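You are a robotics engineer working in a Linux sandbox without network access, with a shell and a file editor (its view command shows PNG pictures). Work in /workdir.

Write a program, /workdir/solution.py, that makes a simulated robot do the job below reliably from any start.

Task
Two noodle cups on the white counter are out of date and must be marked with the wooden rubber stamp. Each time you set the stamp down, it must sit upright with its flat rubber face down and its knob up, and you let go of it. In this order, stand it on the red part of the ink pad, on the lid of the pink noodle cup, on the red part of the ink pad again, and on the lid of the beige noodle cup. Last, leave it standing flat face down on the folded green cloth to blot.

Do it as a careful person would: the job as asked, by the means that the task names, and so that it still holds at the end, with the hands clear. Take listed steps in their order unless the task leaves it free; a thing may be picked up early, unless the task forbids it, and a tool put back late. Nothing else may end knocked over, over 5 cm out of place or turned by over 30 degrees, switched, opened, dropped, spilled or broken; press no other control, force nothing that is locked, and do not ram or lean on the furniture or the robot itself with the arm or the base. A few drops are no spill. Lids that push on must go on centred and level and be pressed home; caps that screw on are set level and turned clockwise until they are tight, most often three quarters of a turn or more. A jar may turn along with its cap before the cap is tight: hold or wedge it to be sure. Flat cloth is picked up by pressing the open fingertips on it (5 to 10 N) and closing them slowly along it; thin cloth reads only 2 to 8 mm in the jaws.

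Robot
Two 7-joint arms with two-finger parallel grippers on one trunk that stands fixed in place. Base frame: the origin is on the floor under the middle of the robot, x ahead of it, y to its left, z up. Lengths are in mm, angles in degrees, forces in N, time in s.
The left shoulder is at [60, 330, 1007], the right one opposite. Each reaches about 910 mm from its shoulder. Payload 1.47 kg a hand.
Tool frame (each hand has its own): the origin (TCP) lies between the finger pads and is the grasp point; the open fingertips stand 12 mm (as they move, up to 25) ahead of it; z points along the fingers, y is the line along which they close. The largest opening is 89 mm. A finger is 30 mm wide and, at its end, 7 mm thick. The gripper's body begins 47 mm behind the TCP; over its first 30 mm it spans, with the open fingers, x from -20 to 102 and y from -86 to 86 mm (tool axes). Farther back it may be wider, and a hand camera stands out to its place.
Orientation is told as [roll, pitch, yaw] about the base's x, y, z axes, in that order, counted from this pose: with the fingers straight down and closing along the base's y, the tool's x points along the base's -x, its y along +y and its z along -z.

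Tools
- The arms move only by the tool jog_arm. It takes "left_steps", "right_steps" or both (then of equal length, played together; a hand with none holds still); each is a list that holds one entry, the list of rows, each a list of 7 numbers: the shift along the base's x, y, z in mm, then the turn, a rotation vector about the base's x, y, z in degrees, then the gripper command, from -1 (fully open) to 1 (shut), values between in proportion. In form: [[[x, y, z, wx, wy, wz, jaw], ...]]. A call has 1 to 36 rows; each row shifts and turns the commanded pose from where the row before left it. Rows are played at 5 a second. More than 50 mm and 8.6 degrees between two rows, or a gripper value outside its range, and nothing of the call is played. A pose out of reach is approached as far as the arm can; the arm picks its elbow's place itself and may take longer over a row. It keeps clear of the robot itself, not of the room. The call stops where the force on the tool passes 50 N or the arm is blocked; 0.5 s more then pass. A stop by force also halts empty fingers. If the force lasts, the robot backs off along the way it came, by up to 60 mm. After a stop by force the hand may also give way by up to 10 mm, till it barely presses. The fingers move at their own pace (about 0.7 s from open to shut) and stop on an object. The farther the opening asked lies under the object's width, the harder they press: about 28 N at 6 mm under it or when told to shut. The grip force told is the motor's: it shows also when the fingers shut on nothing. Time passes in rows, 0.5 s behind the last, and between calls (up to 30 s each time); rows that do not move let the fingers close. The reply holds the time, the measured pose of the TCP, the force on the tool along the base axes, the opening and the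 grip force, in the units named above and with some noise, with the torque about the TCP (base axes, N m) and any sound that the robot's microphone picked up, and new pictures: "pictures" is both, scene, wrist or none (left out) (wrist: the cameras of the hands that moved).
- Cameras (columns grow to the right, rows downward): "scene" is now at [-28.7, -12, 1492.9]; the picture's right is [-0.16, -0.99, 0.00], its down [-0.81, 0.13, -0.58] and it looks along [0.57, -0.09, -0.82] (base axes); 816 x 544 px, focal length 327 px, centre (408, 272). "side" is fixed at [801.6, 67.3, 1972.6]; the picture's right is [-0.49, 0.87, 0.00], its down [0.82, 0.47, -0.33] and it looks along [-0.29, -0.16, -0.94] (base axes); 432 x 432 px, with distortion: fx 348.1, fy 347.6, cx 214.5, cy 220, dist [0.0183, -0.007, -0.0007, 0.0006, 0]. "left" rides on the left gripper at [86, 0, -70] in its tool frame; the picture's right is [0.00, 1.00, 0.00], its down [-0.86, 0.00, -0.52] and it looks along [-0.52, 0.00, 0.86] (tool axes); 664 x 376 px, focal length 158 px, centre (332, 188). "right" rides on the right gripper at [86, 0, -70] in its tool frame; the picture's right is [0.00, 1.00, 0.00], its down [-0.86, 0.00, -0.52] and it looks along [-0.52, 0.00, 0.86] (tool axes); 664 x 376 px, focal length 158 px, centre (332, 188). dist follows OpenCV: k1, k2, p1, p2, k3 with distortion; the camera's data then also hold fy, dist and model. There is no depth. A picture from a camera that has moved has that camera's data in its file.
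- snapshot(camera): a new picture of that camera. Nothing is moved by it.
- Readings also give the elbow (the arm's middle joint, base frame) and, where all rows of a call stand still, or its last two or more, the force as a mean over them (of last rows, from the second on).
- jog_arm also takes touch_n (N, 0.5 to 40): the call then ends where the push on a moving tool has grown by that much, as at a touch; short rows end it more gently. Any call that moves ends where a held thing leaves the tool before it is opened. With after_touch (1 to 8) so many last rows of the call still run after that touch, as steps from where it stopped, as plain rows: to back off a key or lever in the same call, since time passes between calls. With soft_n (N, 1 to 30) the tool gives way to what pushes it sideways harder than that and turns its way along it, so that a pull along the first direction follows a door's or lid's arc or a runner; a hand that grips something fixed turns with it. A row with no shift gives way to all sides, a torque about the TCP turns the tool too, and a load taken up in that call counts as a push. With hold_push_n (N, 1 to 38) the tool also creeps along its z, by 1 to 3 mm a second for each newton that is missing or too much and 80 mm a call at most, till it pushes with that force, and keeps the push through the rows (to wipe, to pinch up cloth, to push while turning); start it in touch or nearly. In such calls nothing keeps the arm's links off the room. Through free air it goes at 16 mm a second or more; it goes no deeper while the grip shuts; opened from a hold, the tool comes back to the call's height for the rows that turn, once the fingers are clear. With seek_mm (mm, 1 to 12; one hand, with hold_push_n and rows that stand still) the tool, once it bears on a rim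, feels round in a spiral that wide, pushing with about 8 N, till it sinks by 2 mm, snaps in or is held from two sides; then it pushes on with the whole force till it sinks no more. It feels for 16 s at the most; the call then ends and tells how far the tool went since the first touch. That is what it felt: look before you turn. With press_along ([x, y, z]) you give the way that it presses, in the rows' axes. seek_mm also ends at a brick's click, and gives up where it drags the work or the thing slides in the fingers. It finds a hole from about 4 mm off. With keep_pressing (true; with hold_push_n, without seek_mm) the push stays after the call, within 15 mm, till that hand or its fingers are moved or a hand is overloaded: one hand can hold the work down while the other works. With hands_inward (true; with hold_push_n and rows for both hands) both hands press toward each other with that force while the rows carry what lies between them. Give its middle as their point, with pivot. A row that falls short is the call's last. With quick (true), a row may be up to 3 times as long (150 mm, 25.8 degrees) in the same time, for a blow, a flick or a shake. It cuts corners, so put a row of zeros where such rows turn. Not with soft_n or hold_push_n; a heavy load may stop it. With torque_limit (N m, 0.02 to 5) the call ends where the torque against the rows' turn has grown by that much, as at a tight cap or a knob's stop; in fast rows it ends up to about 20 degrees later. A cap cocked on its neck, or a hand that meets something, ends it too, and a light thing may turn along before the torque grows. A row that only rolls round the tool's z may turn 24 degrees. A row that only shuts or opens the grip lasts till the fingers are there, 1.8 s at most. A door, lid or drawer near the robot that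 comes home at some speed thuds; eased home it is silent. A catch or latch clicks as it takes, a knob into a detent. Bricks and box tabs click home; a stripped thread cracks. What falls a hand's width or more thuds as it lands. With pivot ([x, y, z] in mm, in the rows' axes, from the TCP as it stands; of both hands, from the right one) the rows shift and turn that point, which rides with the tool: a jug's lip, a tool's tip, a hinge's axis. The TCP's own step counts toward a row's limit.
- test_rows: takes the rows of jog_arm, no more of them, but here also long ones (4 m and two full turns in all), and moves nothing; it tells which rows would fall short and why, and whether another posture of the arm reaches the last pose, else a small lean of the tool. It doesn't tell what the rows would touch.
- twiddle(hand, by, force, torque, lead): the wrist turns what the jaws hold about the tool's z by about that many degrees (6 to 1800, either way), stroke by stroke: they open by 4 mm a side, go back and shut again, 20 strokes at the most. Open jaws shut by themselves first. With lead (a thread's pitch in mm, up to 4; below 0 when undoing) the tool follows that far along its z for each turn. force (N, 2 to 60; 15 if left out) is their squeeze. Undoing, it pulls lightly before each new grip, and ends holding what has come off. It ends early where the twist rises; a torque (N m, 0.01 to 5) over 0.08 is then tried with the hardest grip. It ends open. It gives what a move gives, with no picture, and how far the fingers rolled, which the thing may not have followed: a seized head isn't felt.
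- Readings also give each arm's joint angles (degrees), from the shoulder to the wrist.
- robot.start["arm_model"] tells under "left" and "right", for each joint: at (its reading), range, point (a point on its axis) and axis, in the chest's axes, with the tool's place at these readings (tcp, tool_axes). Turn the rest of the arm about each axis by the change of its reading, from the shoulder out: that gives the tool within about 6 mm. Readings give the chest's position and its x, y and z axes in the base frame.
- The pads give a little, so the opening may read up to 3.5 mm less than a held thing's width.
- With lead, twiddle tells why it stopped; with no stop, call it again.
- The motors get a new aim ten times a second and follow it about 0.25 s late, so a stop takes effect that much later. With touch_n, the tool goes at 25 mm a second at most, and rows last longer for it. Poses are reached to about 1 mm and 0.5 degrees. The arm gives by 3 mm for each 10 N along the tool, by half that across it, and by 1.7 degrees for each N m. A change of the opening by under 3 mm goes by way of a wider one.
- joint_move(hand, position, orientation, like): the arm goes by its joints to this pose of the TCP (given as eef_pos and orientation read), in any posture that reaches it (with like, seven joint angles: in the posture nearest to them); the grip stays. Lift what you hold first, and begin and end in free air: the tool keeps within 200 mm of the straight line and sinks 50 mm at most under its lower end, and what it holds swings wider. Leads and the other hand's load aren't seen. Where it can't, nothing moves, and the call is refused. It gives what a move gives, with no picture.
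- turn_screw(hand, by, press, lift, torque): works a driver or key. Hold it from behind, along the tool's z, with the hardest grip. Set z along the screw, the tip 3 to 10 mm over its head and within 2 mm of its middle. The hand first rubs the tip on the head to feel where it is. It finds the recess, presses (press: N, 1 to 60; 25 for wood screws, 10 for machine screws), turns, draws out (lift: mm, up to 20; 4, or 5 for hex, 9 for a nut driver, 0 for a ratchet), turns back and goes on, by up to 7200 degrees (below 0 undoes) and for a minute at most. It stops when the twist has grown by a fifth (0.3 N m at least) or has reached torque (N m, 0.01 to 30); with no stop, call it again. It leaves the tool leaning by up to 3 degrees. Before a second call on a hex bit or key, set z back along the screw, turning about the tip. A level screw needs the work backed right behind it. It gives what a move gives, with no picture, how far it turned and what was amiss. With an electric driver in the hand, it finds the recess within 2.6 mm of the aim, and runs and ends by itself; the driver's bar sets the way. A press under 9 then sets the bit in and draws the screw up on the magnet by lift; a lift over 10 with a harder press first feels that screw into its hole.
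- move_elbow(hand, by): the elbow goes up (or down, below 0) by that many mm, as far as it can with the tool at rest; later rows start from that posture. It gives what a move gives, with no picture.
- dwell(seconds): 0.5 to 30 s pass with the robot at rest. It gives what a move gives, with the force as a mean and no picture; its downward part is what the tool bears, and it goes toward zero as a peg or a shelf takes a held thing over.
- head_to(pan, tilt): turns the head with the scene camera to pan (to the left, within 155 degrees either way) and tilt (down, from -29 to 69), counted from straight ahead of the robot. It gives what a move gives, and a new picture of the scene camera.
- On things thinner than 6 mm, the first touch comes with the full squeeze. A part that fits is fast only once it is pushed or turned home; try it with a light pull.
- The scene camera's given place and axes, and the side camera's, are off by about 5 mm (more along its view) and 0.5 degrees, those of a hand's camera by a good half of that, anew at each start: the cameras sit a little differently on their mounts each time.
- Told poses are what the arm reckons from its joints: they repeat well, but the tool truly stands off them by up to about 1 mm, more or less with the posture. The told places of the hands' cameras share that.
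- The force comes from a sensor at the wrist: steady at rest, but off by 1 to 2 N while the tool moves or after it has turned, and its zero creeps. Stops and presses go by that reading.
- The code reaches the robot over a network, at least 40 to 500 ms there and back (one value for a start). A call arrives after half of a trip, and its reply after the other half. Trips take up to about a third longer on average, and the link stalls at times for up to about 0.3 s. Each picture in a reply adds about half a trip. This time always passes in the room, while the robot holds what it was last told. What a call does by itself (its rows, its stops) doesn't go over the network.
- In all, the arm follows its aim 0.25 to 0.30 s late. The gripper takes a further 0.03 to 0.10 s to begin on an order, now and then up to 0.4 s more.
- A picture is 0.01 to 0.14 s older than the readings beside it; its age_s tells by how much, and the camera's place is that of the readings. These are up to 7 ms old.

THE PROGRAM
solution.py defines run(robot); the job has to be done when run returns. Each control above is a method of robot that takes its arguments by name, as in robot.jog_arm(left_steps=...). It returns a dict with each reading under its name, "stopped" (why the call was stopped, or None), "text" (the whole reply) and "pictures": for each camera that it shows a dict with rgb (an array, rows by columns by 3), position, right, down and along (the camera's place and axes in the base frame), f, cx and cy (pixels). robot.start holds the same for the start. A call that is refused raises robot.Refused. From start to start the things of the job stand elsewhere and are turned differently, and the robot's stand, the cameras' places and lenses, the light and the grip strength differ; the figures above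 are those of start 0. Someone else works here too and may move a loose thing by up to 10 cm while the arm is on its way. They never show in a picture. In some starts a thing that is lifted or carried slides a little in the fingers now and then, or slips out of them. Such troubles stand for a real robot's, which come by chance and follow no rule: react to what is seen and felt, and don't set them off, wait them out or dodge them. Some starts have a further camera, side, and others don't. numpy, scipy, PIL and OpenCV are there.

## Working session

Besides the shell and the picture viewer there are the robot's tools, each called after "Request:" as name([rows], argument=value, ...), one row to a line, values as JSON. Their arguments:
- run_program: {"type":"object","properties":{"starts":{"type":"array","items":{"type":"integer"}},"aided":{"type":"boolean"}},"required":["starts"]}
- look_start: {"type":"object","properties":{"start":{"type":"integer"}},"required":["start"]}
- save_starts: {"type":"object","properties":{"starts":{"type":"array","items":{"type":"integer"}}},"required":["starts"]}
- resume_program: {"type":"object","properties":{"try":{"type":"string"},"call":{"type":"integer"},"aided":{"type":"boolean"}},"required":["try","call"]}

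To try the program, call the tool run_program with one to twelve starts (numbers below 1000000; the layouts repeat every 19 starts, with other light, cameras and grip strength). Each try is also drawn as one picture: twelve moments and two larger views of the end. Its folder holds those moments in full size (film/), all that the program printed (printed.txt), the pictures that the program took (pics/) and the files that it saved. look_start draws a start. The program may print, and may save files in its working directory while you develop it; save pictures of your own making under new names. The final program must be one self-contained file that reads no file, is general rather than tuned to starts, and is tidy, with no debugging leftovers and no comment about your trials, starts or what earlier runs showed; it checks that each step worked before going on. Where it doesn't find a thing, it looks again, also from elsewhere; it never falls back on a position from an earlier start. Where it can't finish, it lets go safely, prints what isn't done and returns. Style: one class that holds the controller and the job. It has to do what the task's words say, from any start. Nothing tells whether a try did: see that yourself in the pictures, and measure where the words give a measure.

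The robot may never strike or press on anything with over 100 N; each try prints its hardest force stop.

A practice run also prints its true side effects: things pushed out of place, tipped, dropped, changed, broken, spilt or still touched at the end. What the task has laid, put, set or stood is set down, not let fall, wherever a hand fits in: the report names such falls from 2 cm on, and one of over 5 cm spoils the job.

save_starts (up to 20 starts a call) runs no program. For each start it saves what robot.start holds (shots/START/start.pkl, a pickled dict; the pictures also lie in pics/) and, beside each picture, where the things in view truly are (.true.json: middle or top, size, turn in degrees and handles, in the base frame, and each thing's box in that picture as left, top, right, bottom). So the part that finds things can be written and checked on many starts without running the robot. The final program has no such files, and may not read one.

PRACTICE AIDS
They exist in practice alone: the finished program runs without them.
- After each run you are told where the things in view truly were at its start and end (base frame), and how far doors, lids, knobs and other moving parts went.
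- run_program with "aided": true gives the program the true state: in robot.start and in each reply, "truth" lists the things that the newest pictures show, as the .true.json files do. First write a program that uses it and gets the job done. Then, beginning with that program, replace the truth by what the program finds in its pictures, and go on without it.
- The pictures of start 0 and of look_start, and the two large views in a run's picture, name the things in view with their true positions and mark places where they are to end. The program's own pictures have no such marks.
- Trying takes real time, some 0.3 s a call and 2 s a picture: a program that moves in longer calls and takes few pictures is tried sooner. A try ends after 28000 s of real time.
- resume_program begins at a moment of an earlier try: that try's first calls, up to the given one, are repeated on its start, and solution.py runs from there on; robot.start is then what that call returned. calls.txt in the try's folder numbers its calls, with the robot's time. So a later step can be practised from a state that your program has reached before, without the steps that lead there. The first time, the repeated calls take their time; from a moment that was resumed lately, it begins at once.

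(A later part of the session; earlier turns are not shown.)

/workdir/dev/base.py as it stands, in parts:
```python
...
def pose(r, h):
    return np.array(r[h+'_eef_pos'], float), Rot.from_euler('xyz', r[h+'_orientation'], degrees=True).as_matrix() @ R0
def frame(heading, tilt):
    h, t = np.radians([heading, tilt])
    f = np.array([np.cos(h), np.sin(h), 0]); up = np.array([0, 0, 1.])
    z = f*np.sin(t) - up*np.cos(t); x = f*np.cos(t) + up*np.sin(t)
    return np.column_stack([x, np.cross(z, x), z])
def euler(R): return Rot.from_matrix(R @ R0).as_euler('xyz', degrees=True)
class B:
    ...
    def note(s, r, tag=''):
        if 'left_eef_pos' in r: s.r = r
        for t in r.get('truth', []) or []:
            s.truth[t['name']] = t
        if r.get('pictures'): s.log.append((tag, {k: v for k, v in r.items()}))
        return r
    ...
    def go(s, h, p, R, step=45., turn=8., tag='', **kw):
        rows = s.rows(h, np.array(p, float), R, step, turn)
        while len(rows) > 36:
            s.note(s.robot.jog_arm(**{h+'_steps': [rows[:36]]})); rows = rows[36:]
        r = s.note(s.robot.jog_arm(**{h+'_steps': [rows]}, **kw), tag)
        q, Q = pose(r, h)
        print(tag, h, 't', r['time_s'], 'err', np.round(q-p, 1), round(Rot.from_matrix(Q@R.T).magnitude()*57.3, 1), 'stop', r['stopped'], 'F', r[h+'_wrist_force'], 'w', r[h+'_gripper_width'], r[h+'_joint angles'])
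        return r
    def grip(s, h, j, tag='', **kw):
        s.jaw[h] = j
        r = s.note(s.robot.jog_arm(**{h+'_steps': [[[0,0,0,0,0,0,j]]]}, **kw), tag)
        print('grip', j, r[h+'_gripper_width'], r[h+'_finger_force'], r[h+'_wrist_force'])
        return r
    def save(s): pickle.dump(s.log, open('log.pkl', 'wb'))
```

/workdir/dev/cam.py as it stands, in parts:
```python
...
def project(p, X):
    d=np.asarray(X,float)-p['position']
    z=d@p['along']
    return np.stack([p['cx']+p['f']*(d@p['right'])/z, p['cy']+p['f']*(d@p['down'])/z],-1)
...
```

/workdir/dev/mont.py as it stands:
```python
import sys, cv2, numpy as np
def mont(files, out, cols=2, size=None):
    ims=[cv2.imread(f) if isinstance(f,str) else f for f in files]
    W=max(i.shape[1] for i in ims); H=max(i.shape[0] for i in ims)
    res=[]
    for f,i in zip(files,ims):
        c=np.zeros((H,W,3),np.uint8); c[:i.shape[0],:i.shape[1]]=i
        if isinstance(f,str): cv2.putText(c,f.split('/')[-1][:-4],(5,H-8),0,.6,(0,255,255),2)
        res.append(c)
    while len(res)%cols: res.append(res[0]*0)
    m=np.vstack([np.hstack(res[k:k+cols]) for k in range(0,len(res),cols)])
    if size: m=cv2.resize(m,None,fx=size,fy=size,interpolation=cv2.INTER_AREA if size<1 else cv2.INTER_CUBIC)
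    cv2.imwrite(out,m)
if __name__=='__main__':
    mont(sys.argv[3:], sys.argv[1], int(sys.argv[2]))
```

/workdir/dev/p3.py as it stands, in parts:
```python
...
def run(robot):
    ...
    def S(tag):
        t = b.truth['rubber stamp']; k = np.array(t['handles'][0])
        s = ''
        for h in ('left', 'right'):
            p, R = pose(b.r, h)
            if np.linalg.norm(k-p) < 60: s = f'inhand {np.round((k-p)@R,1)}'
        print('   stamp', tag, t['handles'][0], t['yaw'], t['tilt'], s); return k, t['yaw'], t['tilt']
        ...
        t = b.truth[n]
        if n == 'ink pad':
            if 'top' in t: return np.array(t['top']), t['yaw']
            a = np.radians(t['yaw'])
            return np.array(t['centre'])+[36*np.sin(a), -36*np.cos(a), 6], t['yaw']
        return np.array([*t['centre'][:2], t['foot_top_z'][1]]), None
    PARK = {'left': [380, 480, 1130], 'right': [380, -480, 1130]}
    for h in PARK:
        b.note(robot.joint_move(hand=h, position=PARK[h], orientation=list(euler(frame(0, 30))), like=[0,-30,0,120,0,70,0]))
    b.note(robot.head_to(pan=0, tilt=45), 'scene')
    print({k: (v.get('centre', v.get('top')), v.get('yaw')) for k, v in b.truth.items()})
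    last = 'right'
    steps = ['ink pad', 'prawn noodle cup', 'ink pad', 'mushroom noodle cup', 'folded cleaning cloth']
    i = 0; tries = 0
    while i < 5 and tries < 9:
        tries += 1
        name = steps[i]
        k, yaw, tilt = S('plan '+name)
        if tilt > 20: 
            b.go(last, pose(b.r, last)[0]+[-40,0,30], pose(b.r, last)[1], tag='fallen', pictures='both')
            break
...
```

View /workdir/runs/006_start13/film.png

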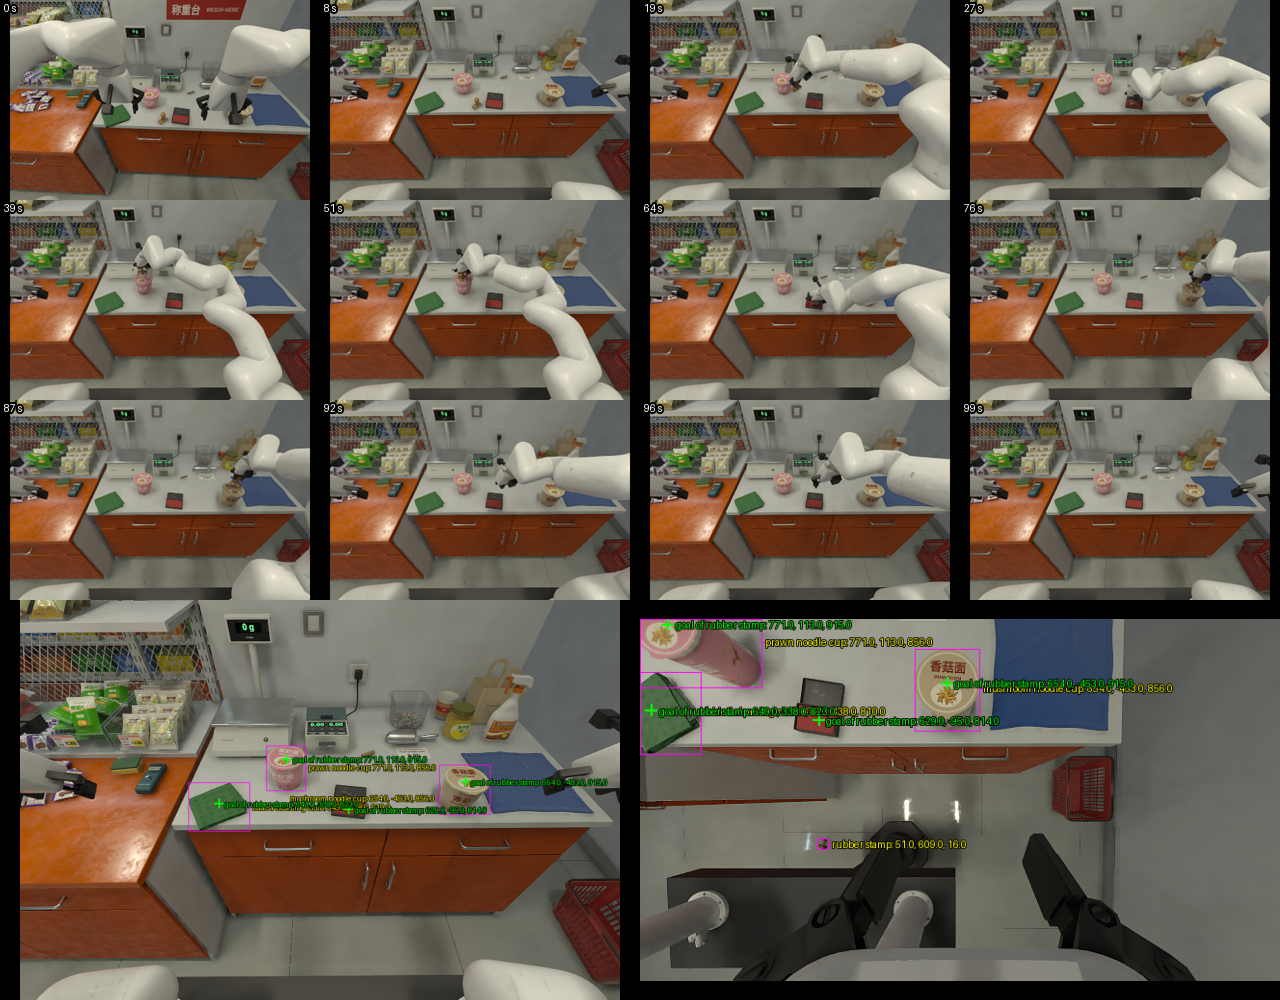

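```bash
cd /workdir
cat > dev/data.py <<'EOF'
import pickle, glob, numpy as np
def records(pat='runs/00[56]_*'):
    for d in sorted(glob.glob(pat)):
        try: L=pickle.load(open(d+'/log.pkl','rb'))
        except FileNotFoundError: continue
        T={}
        for i,(tag,r) in enumerate(L):
            for t in r.get('truth') or []:
                if t['name']=='ink pad' and 'top' not in t:
                    a=np.radians(t['yaw']); t=dict(t,top=list(np.array(t['centre'])+[36*np.sin(a),-36*np.cos(a),6]))
                T[t['name']]=t
            for c,p in r['pictures'].items():
                yield d,i,tag,c,p,r,dict(T)
EOF
cat > dev/colstat.py <<'EOF'
import sys; sys.path.insert(0,'dev')
from data import *; from cam import *; import cv2
def white(rgb):
    s=rgb[::4,::4].reshape(-1,3).astype(float)+1
    ok=(s.max(1)<250)&(s.min(1)>70)&(s.max(1)<1.22*s.min(1))
    s=s[ok]; v=s.sum(1); s=s[v>=np.percentile(v,50)]
    return np.median(s,0)
rng=np.random.default_rng(0)
D={}
for d,i,tag,c,p,r,T in records():
    if c=='side' or tag not in('scene','over','pre','free','look','at','end'): continue
    w=white(p['rgb']); im=cv2.GaussianBlur(p['rgb'],(0,0),.7)/w
    D.setdefault('white',[]).append(w[None])
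    def add(n,X):
        X=np.array(X); 
        if (((X-p['position'])@p['along'])<30).any(): return
        uv=project(p,X).astype(int); H,W=im.shape[:2]
        ok=(uv[:,0]>=0)&(uv[:,0]<W)&(uv[:,1]>=0)&(uv[:,1]<(H if c=='scene' else 300))
        v=im[uv[ok,1],uv[ok,0]]; v=v[(v.max(1)>.12)&((v.max(1)>.4)|(v.max(1)>1.3*v.min(1)))]
        D.setdefault(n+('_s' if c=='scene' else ''),[]).append(v)
    disc=lambda c,r,n=60: np.array(c)+np.c_[(lambda a,q:(q*np.cos(a),q*np.sin(a),0*q))(rng.uniform(0,6.3,n),r*np.sqrt(rng.uniform(0,1,n)))]
    k=np.array(T['rubber stamp']['handles'][0])
    add('wood',disc(k,9 if c=='scene' else 12))
    for n,m in(('pink','prawn noodle cup'),('beige','mushroom noodle cup')):
        q=np.array(T[m]['centre'])
        if np.linalg.norm(q[:2]-k[:2])>100: add(n,disc([q[0],q[1],912],60))
    q=np.array(T['ink pad']['top'])
    if np.linalg.norm(q[:2]-k[:2])>100: add('red',disc(q,22))
    q=np.array(T['folded cleaning cloth']['centre'])
    if np.linalg.norm(q[:2]-k[:2])>100: add('green',disc(q,60))
    add('all',disc([700,0,800],600,100))
D={k:np.vstack(v) for k,v in D.items()}
pickle.dump(D,open('my/col.pkl','wb'))
w=D.pop('white'); print(np.percentile(w,[1,50,99],axis=0), np.percentile(w/w[:,1:2],[1,50,99],axis=0))
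img=np.full((800,1600,3),255,np.uint8)
col=dict(all=(190,190,190),wood=(0,90,170),pink=(220,80,255),beige=(60,200,200),red=(0,0,220),green=(0,160,0))
for n in col:
  for j,sfx in enumerate(('','_s')):
    v=D[n+sfx]; v=v[rng.permutation(len(v))[:15000]]
    hsv=cv2.cvtColor(v[None].astype(np.float32),cv2.COLOR_RGB2HSV)[0]; h=(hsv[:,0]+60)%360-60
    x=((h+40)*4).astype(int); y=(799-hsv[:,1]*799).astype(int); ok=(x>=0)&(x<800)
    img[y[ok],x[ok]+800*j]=col[n]
    if n!='all': print(n+sfx,len(v),'h',np.percentile(h,[5,25,50,75,95]).round(),'s',np.percentile(hsv[:,1],[5,25,50,75,95]).round(2),'v',np.percentile(hsv[:,2],[5,50,95]).round(2))
for j in (0,800):
  for h in range(-40,160,20): cv2.putText(img,str(h),((h+40)*4+j,15),0,.4,(0,0,0)); img[:,(h+40)*4+j][::5]=0
for s in range(1,10): img[int(799-s*79.9),::5]=0
cv2.imwrite('my/a.png',img)
EOF
python3 dev/colstat.py
```

```text
[[128.46 131.92 122.  ]
 [156.   160.   148.  ]
 [206.   208.54 191.62]] [[0.90881039 1.         0.87622885]
 [0.9691358  1.         0.92344498]
 [1.03418624 1.         0.97710493]]
wood 15000 h [19. 28. 30. 31. 33.] s [0.41 0.47 0.5  0.52 0.59] v [0.3  0.54 0.77]
wood_s 2100 h [21. 27. 31. 32. 34.] s [0.18 0.43 0.47 0.51 0.61] v [0.72 0.94 1.1 ]
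pink 10044 h [-15. -12.  -7.  12.  38.] s [0.09 0.14 0.26 0.32 0.47] v [0.98 1.14 1.3 ]
pink_s 2160 h [-12.  -8.  -4.   4.  39.] s [0.13 0.18 0.22 0.29 0.39] v [1.05 1.19 1.32]
beige 4120 h [17. 34. 36. 38. 40.] s [0.11 0.2  0.25 0.29 0.58] v [0.7  0.98 1.16]
beige_s 2160 h [21. 33. 37. 39. 41.] s [0.13 0.19 0.24 0.3  0.53] v [0.81 1.07 1.25]
red 9867 h [1. 2. 3. 3. 4.] s [0.34 0.56 0.64 0.68 0.71] v [0.65 0.83 0.96]
red_s 2160 h [2. 2. 3. 3. 4.] s [0.54 0.57 0.6  0.62 0.65] v [0.86 0.9  0.96]
green 13489 h [ -8. 119. 121. 123. 125.] s [0.21 0.31 0.35 0.39 0.43] v [0.56 0.65 1.18]
green_s 1140 h [118. 121. 122. 123. 125.] s [0.34 0.36 0.37 0.38 0.4 ] v [0.63 0.68 0.75]
```

View /workdir/my/a.png

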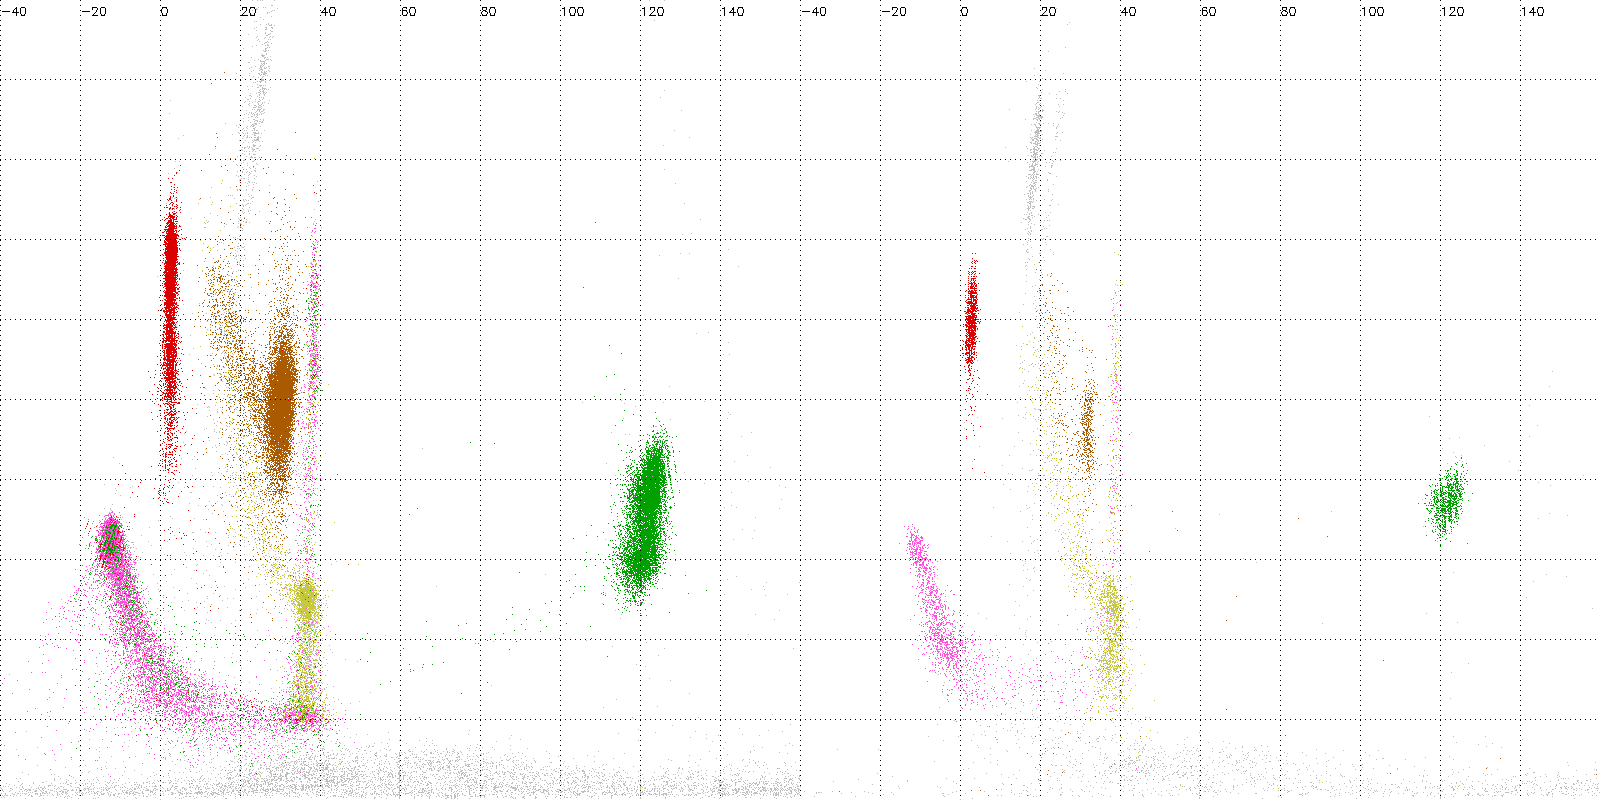

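```bash
cd /workdir; cat > dev/t1.py <<'EOF'
import sys; sys.path.insert(0,'dev')
from data import *; from cam import *; import cv2
from mont import mont
def white(rgb):
    s=rgb[::4,::4].reshape(-1,3).astype(float)+1
    ok=(s.max(1)<250)&(s.min(1)>70)&(s.max(1)<1.22*s.min(1))
    s=s[ok]; v=s.sum(1); s=s[v>=np.percentile(v,50)]
    return np.median(s,0)
def ramp(x,lo,hi,soft): return np.clip(np.minimum(x-lo,hi-x)/soft,-1,1)
ims=[]
for pat in ('runs/005_start0','runs/005_start10','runs/006_start15'):
  R=[x for x in records(pat) if x[2] in('free','touch','look')]
  for j in (0,1,2,5,10,11):
    d,i,tag,c,p,r,T=R[j]
    im=(cv2.GaussianBlur(p['rgb'].astype(np.float32),(0,0),.6)/white(p['rgb'])).astype(np.float32)
    h,s,v=cv2.split(cv2.cvtColor(im,cv2.COLOR_RGB2HSV)); h=(h+60)%360-60
    w=np.minimum(ramp(h,10,36,2),ramp(s,.34,.7,.05))
    u,vv=project(p,T['rubber stamp']['handles'][0]).astype(int); vv-=15
    sl=np.s_[vv-70:vv+70,u-75:u+75]
    a=np.vstack([np.clip(im[sl][:,:,::-1]*200,0,255).astype(np.uint8),cv2.cvtColor(((w[sl]+1)*127).astype(np.uint8),cv2.COLOR_GRAY2BGR)])
    ims.append(cv2.resize(a,None,fx=1.7,fy=1.7,interpolation=cv2.INTER_CUBIC))
mont(ims,'my/a.png',6)
EOF
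python3 dev/t1.py
```

```text
(no output)
```

View /workdir/my/a.png

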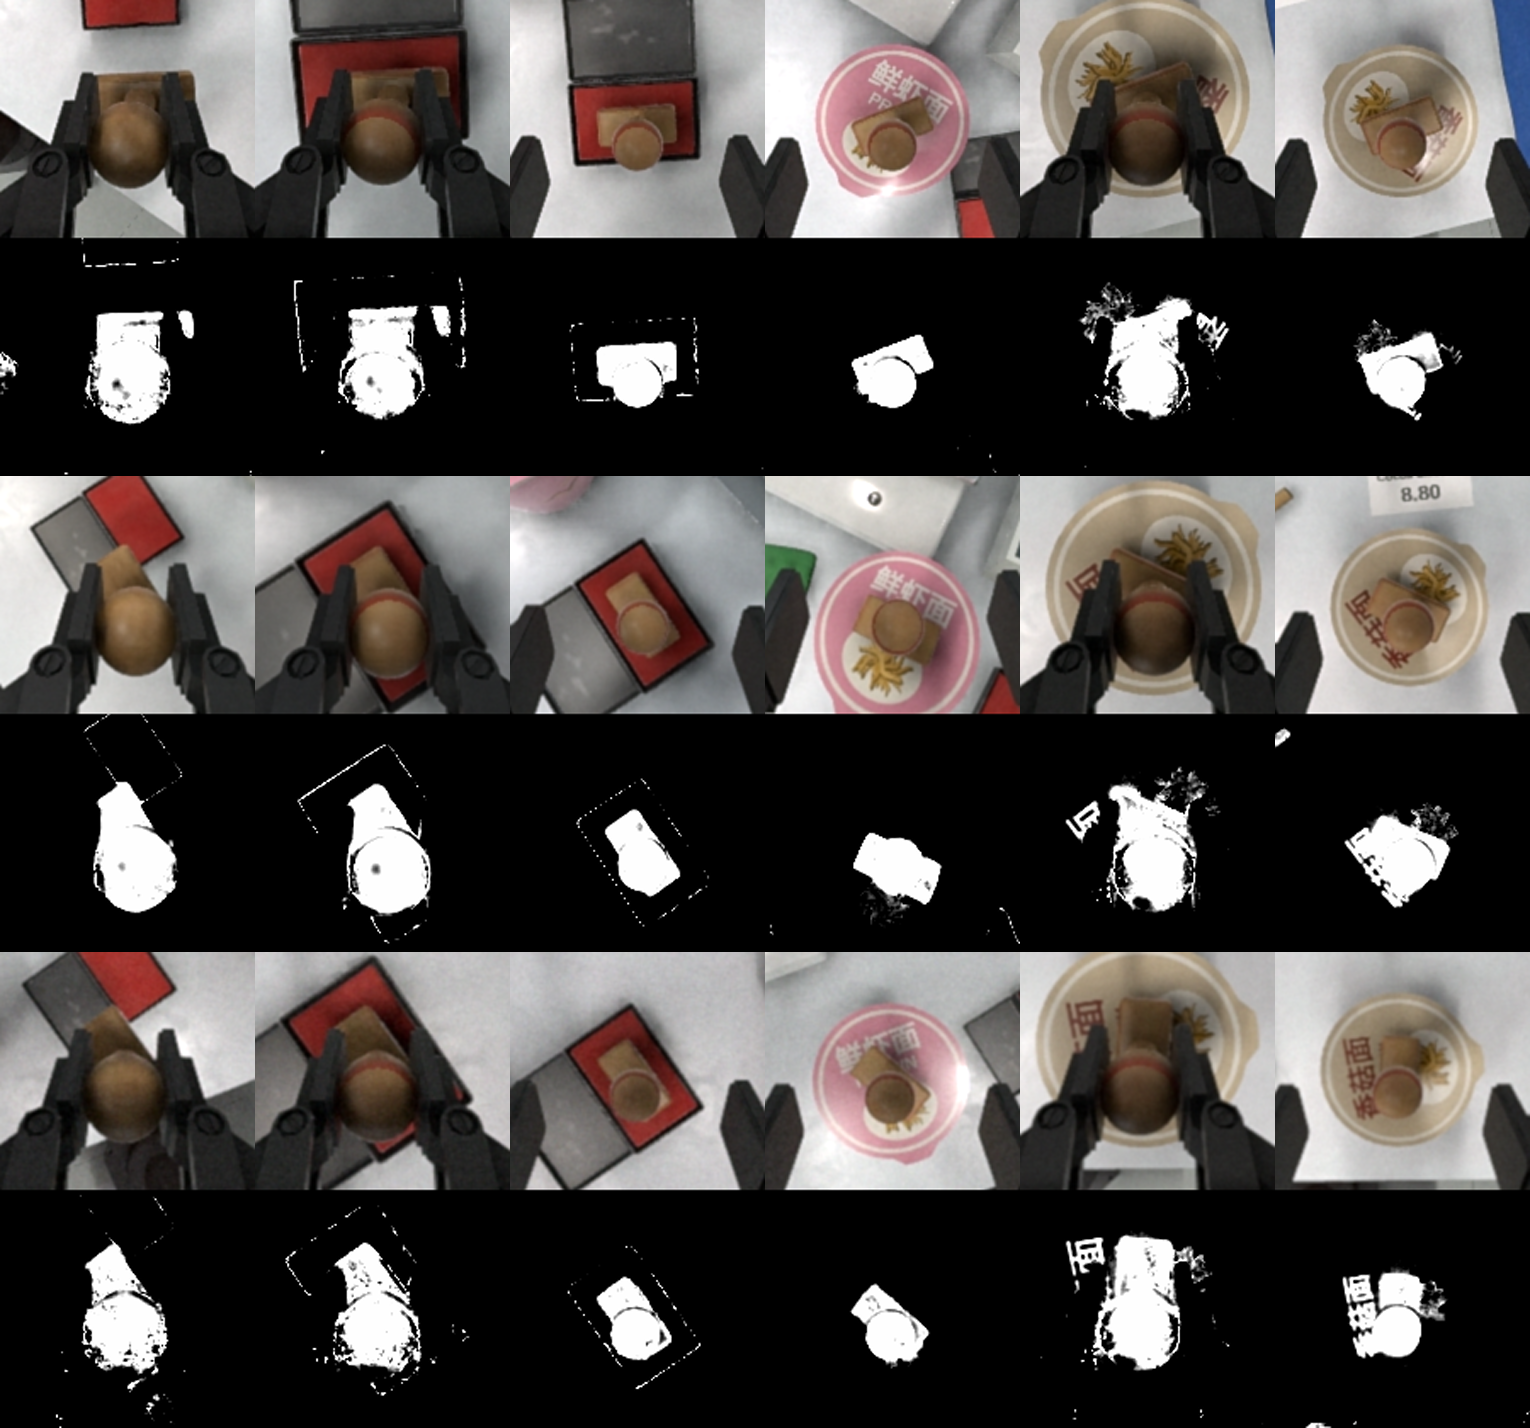

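```bash
cd /workdir
cat > dev/p4.py <<'EOF'
def run(robot):
    import sys; sys.stdout = open('out.txt', 'w', buffering=1)
    b = B(robot)
    def S(tag=''):
        t = b.truth['rubber stamp']; print('   stamp', tag, t['handles'][0], t['centre'], t['yaw'], t['tilt'], b.r['left_elbow'], b.r['right_elbow']); return np.array(t['handles'][0]), t['yaw']
    PARK = {'left': [380, 480, 1130], 'right': [380, -480, 1130]}
    for h in PARK:
        b.note(robot.joint_move(hand=h, position=PARK[h], orientation=list(euler(frame(0, 30))), like=[0,-30,0,120,0,70,0]))
    b.note(robot.head_to(pan=0, tilt=45), 'scene')
    h = 'right'
    k, yaw = S()
    R = frame(yaw-90, 30)
    b.go(h, k+[0,0,150], R); b.go(h, k, R); b.grip(h, 1); b.go(h, k+[0,0,150], R)
    c = np.array(b.truth['mushroom noodle cup']['centre']); c[2] = 912
    R = frame(0, 30)
    b.go(h, c+[0,0,100], R); b.go(h, c+[0,0,70], R); b.go(h, c+[0,0,55], R, step=1.5, touch_n=3); b.grip(h, -1)
    b.go(h, c+[0,0,130], R, pictures='wrist', tag='free'); k, yaw = S()
    tb = 72; t = np.radians(tb)
    def block(base, hd):
        R = frame(hd, tb); f = np.array([np.cos(np.radians(hd)), np.sin(np.radians(hd)), 0])
        return base + f*10 + [0,0,3] - R@[-15, 0, 20.4], R
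    p, R = block(k-[0,0,61], yaw-90)
    b.go(h, p+[0,0,90], R, pictures='both', tag='bpre'); S()
    b.go(h, p, R, step=20, pictures='both', tag='bat'); S()
    b.grip(h, 1, pictures='wrist', tag='bshut'); S()
    b.go(h, p+[0,0,40], R, pictures='wrist', tag='blift'); S()
    base = np.array([640, -20, 950.])
    p, R = block(base, 80)
    b.go(h, p, R, pictures='both', tag='present'); k, yaw = S()
    g = 'left'
    for hd, tg in ((-100, 45),):
        Q = frame(hd, tg)
        b.go(g, k-Q[:, 2]*130, Q, pictures='both', tag='tpre'); S()
        b.note(robot.snapshot(camera='right'), 'other')
        b.grip(g, -.3)
        for hd2, tg2 in ((-100, 45), (-100, 30), (-100, 15), (-70, 45), (-50, 45), (-50, 60), (-30, 45)):
            Q2 = frame(hd2, tg2); p0, R0_ = pose(b.r, g)
            w = Rot.from_matrix(Q2@R0_.T).as_rotvec(degrees=True)
            rows = [[*map(float, k-Q2[:, 2]*130-p0), *map(float, w), -.3]] + [[*map(float, Q2[:, 2]*10), 0, 0, 0, -.3]]*14
            print(hd2, tg2, robot.test_rows(left_steps=[rows])['text'])
        b.go(g, k-Q[:, 2]*60, Q, pictures='both', tag='tnear'); S()
        b.note(robot.snapshot(camera='right'), 'other')
        b.go(g, k-Q[:, 2]*10, Q, step=5, touch_n=5, pictures='both', tag='tat'); S()
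        b.note(robot.snapshot(camera='right'), 'other'); b.note(robot.snapshot(camera='side'), 'side')
        b.grip(g, 1); print(b.r['right_wrist_force']); S()
        b.grip(h, -1); S()
        b.go(h, p-R[:, 2]*90, R, pictures='both', tag='apart'); S()
        b.note(robot.snapshot(camera='left'), 'other')
    b.go(h, [520, -170, 1010], frame(45, 60), pictures='both', tag='view')
    b.go(g, [640, 20, 1040], frame(-30, 45), tag='view')
    b.note(robot.snapshot(camera='right'), 'other')
    b.go(h, PARK[h], frame(0, 30))
    c = np.array(b.truth['folded cleaning cloth']['centre']); c[2] = 820
    Q = frame(-10, 45); c = c-Q[:, 2]*10
    b.go(g, c+[0,0,190], Q); b.go(g, c+[0,0,75], Q); b.go(g, c+[0,0,55], Q, step=1.5, touch_n=3); b.grip(g, -1); S()
    b.go(g, c+[0,0,140], Q, pictures='both', tag='free'); S()
    b.save()
EOF
cat dev/base.py dev/p4.py > solution.py
```

```text
(no output)
```

Request:
run_program(starts=[1], aided=true)

```text
start 1: the program ran to its end; ended at 68 s after 45 calls; force stops 0; side effects: none; picture: runs/007_start1/film.png
truly, at the start (base frame, mm): rubber stamp middle [602.0, -30.0, 839.0], turned 119.0 degrees; ink pad top [714.0, -145.0, 814.0], turned -86.0 degrees; prawn noodle cup middle [716.0, 35.0, 856.0], turned -178.0 degrees; mushroom noodle cup middle [736.0, -309.0, 856.0], turned -118.0 degrees; folded cleaning cloth middle [665.0, 257.0, 810.0], turned -153.0 degrees
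truly, at the end (base frame, mm): rubber stamp middle [665.0, 258.0, 859.0], turned -100.0 degrees; ink pad top [714.0, -145.0, 814.0], turned -86.0 degrees; prawn noodle cup middle [779.0, 20.0, 856.0], turned -177.0 degrees; mushroom noodle cup middle [736.0, -309.0, 856.0], turned -118.0 degrees; folded cleaning cloth middle [665.0, 257.0, 810.0], turned -153.0 degrees; scan key middle [715.0, 510.0, 829.0], slid to -0.0 (shut 0.0, open 2.0); shop scale tare button middle [896.0, 110.0, 864.0], slid to -0.0 (shut 0.0, open 2.0); price checker middle [730.0, 510.0, 814.0], turned -90.0 degrees; marshmallow bag middle [946.0, 524.0, 877.0], turned -87.0 degrees; left counter drawer middle [720.0, 10.0, 645.0], slid to 0.0 (shut 0.0, open 380.0); shop scale middle [1040.0, 170.0, 1010.0], turned -90.0 degrees; sponge middle [800.0, 630.0, 816.0]; biscuit price key middle [928.0, -74.0, 887.0], slid to -0.0 (shut 0.0, open 2.0); ink pad middle [750.0, -142.0, 808.0], turned -86.0 degrees
truly, parts that move: biscuit price key slides from 0 (shut) to 2 (open) mm: -0 at the start, -0 to -0 on the way, -0 at the end; shop scale tare button slides from 0 (shut) to 2 (open) mm: -0 at the start, -0 to -0 on the way, -0 at the end; rusk price key slides from 0 (shut) to 2 (open) mm: -0 at the start, -0 to -0 on the way, -0 at the end; sweets price key slides from 0 (shut) to 2 (open) mm: -0 at the start, -0 to -0 on the way, -0 at the end; print key slides from 0 (shut) to 2 (open) mm: -0 at the start, -0 to -0 on the way, -0 at the end; left counter drawer slides from 0 (shut) to 380 (open) mm: 0 at the start, 0 to 0 on the way, 0 at the end; printer lid turns from 0 (shut) to 105 (open) degrees: -0 at the start, -0 to -0 on the way, -0 at the end; scan key slides from 0 (shut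) to 2 (open) mm: -0 at the start, -0 to -0 on the way, -0 at the end
```

```bash
cd /workdir; sed -n '13,70p' runs/007_start1/out.txt | cut -c1-250; python3 - <<'EOF'
import sys; sys.path.insert(0,'dev')
from data import *; from mont import mont; import cv2
ims=[]
for d,i,tag,c,p,r,T in records('runs/007_start1'):
    print(tag,c,T['prawn noodle cup']['centre'][:2], end='; ')
    if (tag,c) in (('bat','right'),('blift','right'),('tat','scene'),('tat','left'),('side','side'),('tpre','left'),('apart','right')) or tag=='other':
        im=p['rgb'][:,:,::-1].copy()
        if c=='scene': im=im[100:476,76:740].copy()
        if c=='side': im=im[:376].copy()
        cv2.putText(im,tag+' '+c,(5,20),0,.7,(0,255,255),2); ims.append(im)
mont(ims,'my/a.png',3,.9)
EOF
```

```text
   stamp  [736.0, -309.0, 973.0] [736.0, -309.0, 951.0] 91.0 0 [-125.9, 329.1, 1239.1] [211.0, -304.9, 1263.0]
bat right t 29.2 err [ 1.   0.2 -0.3] 0.3 stop None F [-0.4, -0.3, 0.0] w 88.8 [13.1, 34.5, -13.5, 122.7, -2.1, -48.8, 8.9]
   stamp  [736.0, -309.0, 973.0] [736.0, -309.0, 951.0] 91.0 0 [-125.9, 329.1, 1239.1] [264.9, -294.8, 1219.9]
grip 1 62.0 19.4 [-0.3, -0.3, 0.2]
   stamp  [736.0, -309.0, 973.0] [736.0, -309.0, 951.0] 91.0 0 [-125.9, 329.1, 1239.1] [264.9, -294.8, 1219.9]
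blift right t 32.0 err [-0.  -0.1  0.3] 0.2 stop None F [-0.4, -0.4, -0.1] w 62.0 [13.5, 27.8, -13.9, 124.0, -2.9, -43.0, 8.2]
   stamp  [735.0, -309.0, 1014.0] [735.0, -309.0, 992.0] 91.0 0 [-125.9, 329.1, 1239.1] [239.9, -300.0, 1241.8]
present right t 34.7 err [ 0.6  0.3 -0.5] 0.3 stop None F [-0.8, -0.5, -0.1] w 62.0 [4.1, 55.9, 1.5, 65.6, -99.2, -67.5, 62.4]
   stamp  [640.0, -20.0, 1011.0] [640.0, -20.0, 989.0] 170.0 0 [-125.9, 329.1, 1239.1] [330.9, -308.9, 1128.2]
tpre left t 38.9 err [-0.3  0.4  0.2] 0.2 stop None F [-0.5, 0.4, 0.5] w 88.8 [24.7, 38.3, -32.5, 55.9, 64.0, 98.6, -97.9]
   stamp  [640.0, -20.0, 1011.0] [640.0, -20.0, 990.0] 170.0 0 [268.1, 265.1, 1209.0] [331.1, -308.9, 1128.9]
grip -0.3 58.1 0.0 [-0.5, 0.5, 0.3]
-100 45 every row is in reach
-100 30 every row is in reach
-100 15 left hand would fall short: row 1, 2, 3, 4, 5, 6 (row 1: the arm is stretched; short by 28.0 mm and 13.0 degrees; another posture of the arm reaches the last pose)
-70 45 every row is in reach
-50 45 every row is in reach
-50 60 every row is in reach
-30 45 every row is in reach
tnear left t 42.8 err [0.  0.6 0.3] 0.4 stop None F [-0.7, 0.5, 0.4] w 58.1 [31.9, 37.1, -31.4, 65.6, 62.8, 89.0, -100.6]
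   stamp  [640.0, -20.0, 1011.0] [640.0, -20.0, 990.0] 170.0 0 [255.1, 241.0, 1214.0] [331.1, -308.9, 1128.9]
tat left t 45.8 err [-0.3  0.2  0.2] 0.4 stop None F [0.3, 0.1, -0.3] w 58.1 [36.6, 38.7, -32.3, 69.4, 65.3, 84.4, -101.9]
   stamp  [640.0, -20.0, 1011.0] [640.0, -20.0, 990.0] 170.0 0 [252.2, 223.1, 1208.2] [331.1, -308.9, 1128.9]
grip 1 31.4 19.8 [0.9, 0.3, -0.1]
[-1.0, -0.1, -0.7]
   stamp  [640.0, -20.0, 1011.0] [640.0, -20.0, 990.0] 170.0 0 [252.2, 223.1, 1208.2] [331.1, -308.9, 1128.9]
grip -1 88.8 0.1 [-0.7, -0.3, 0.0]
   stamp  [639.0, -20.0, 1011.0] [640.0, -20.0, 989.0] 170.0 0 [252.2, 223.1, 1208.2] [331.1, -308.9, 1128.9]
apart right t 50.4 err [-0.2  0.3  0.3] 0.3 stop None F [-0.3, 0.1, -0.1] w 88.8 [-2.6, 49.4, -0.9, 72.3, -101.8, -75.5, 61.1]
   stamp  [639.0, -20.0, 1011.0] [640.0, -20.0, 989.0] 170.0 0 [252.2, 223.1, 1208.2] [315.9, -343.0, 1158.0]
view right t 52.3 err [ 0.4 -0.6  0.3] 0.2 stop None F [-0.2, 0.0, -0.1] w 88.8 [-4.5, 0.2, -4.0, 139.2, -84.6, -44.3, 48.6]
view left t 55.0 err [0.  0.4 0.6] 0.3 stop None F [0.0, 0.6, -1.1] w 30.4 [81.4, 17.5, -55.4, 111.0, 42.9, 17.3, -33.4]
 right t 57.5 err [ 0.   0.6 -0.4] 0.3 stop None F [-0.1, -0.3, 0.0] w 88.8 [-39.2, -15.6, -0.6, 107.4, -159.4, -65.6, 135.2]
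 left t 60.3 err [-0.2 -0.6  0.2] 0.2 stop None F [0.0, 1.0, -0.9] w 30.4 [79.2, 6.8, -70.3, 125.6, 38.0, 8.8, -33.7]
 left t 62.3 err [0.3 0.6 0.4] 0.2 stop None F [-0.5, 0.5, -0.8] w 30.4 [47.8, 20.7, -36.0, 119.1, 101.1, 6.2, -90.0]
 left t 65.2 err [0.4 0.8 6.5] 0.2 stop stopped in row 11 (left hand): the force on the tool changed by as much as was asked; the commanded pose now lies on the row's line, as far along as the tool got F [0.4, 0.1, -0.1] w 30.4 [47.8, 22.8, -36.5, 11
grip -1 88.8 0.0 [0.3, -0.2, -0.1]
   stamp  [665.0, 258.0, 881.0] [665.0, 258.0, 859.0] -100.0 0 [184.9, 237.0, 1259.8] [38.0, -312.7, 1303.1]
free left t 67.7 err [ 0.1 -0.2  0.6] 0.2 stop None F [0.4, -0.2, 0.3] w 88.8 [54.3, 11.2, -42.4, 124.8, 62.4, 3.8, -55.3]
   stamp  [665.0, 258.0, 881.0] [665.0, 258.0, 859.0] -100.0 0 [144.0, 274.0, 1287.0] [38.0, -312.7, 1303.1]
 scene [716.0, 35.0];  right [716.0, 35.0];  left [716.0, 35.0];  side [716.0, 35.0]; scene scene [716.0, 35.0]; free right [779.0, 20.0]; bpre scene [779.0, 20.0]; bpre right [779.0, 20.0]; bat scene [779.0, 20.0]; bat right [779.0, 20.0]; bshut right [779.0, 20.0]; blift right [779.0, 20.0]; present scene [779.0, 20.0]; present right [779.0, 20.0]; tpre scene [779.0, 20.0]; tpre left [779.0, 20.0]; other right [779.0, 20.0]; tnear scene [779.0, 20.0]; tnear left [779.0, 20.0]; other right [779.0, 20.0]; tat scene [779.0, 20.0]; tat left [779.0, 20.0]; other right [779.0, 20.0]; side side [779.0, 20.0]; apart scene [779.0, 20.0]; apart right [779.0, 20.0]; other left [779.0, 20.0]; view scene [779.0, 20.0]; view right [779.0, 20.0]; other right [779.0, 20.0]; free scene [779.0, 20.0]; free left [779.0, 20.0]; 
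```

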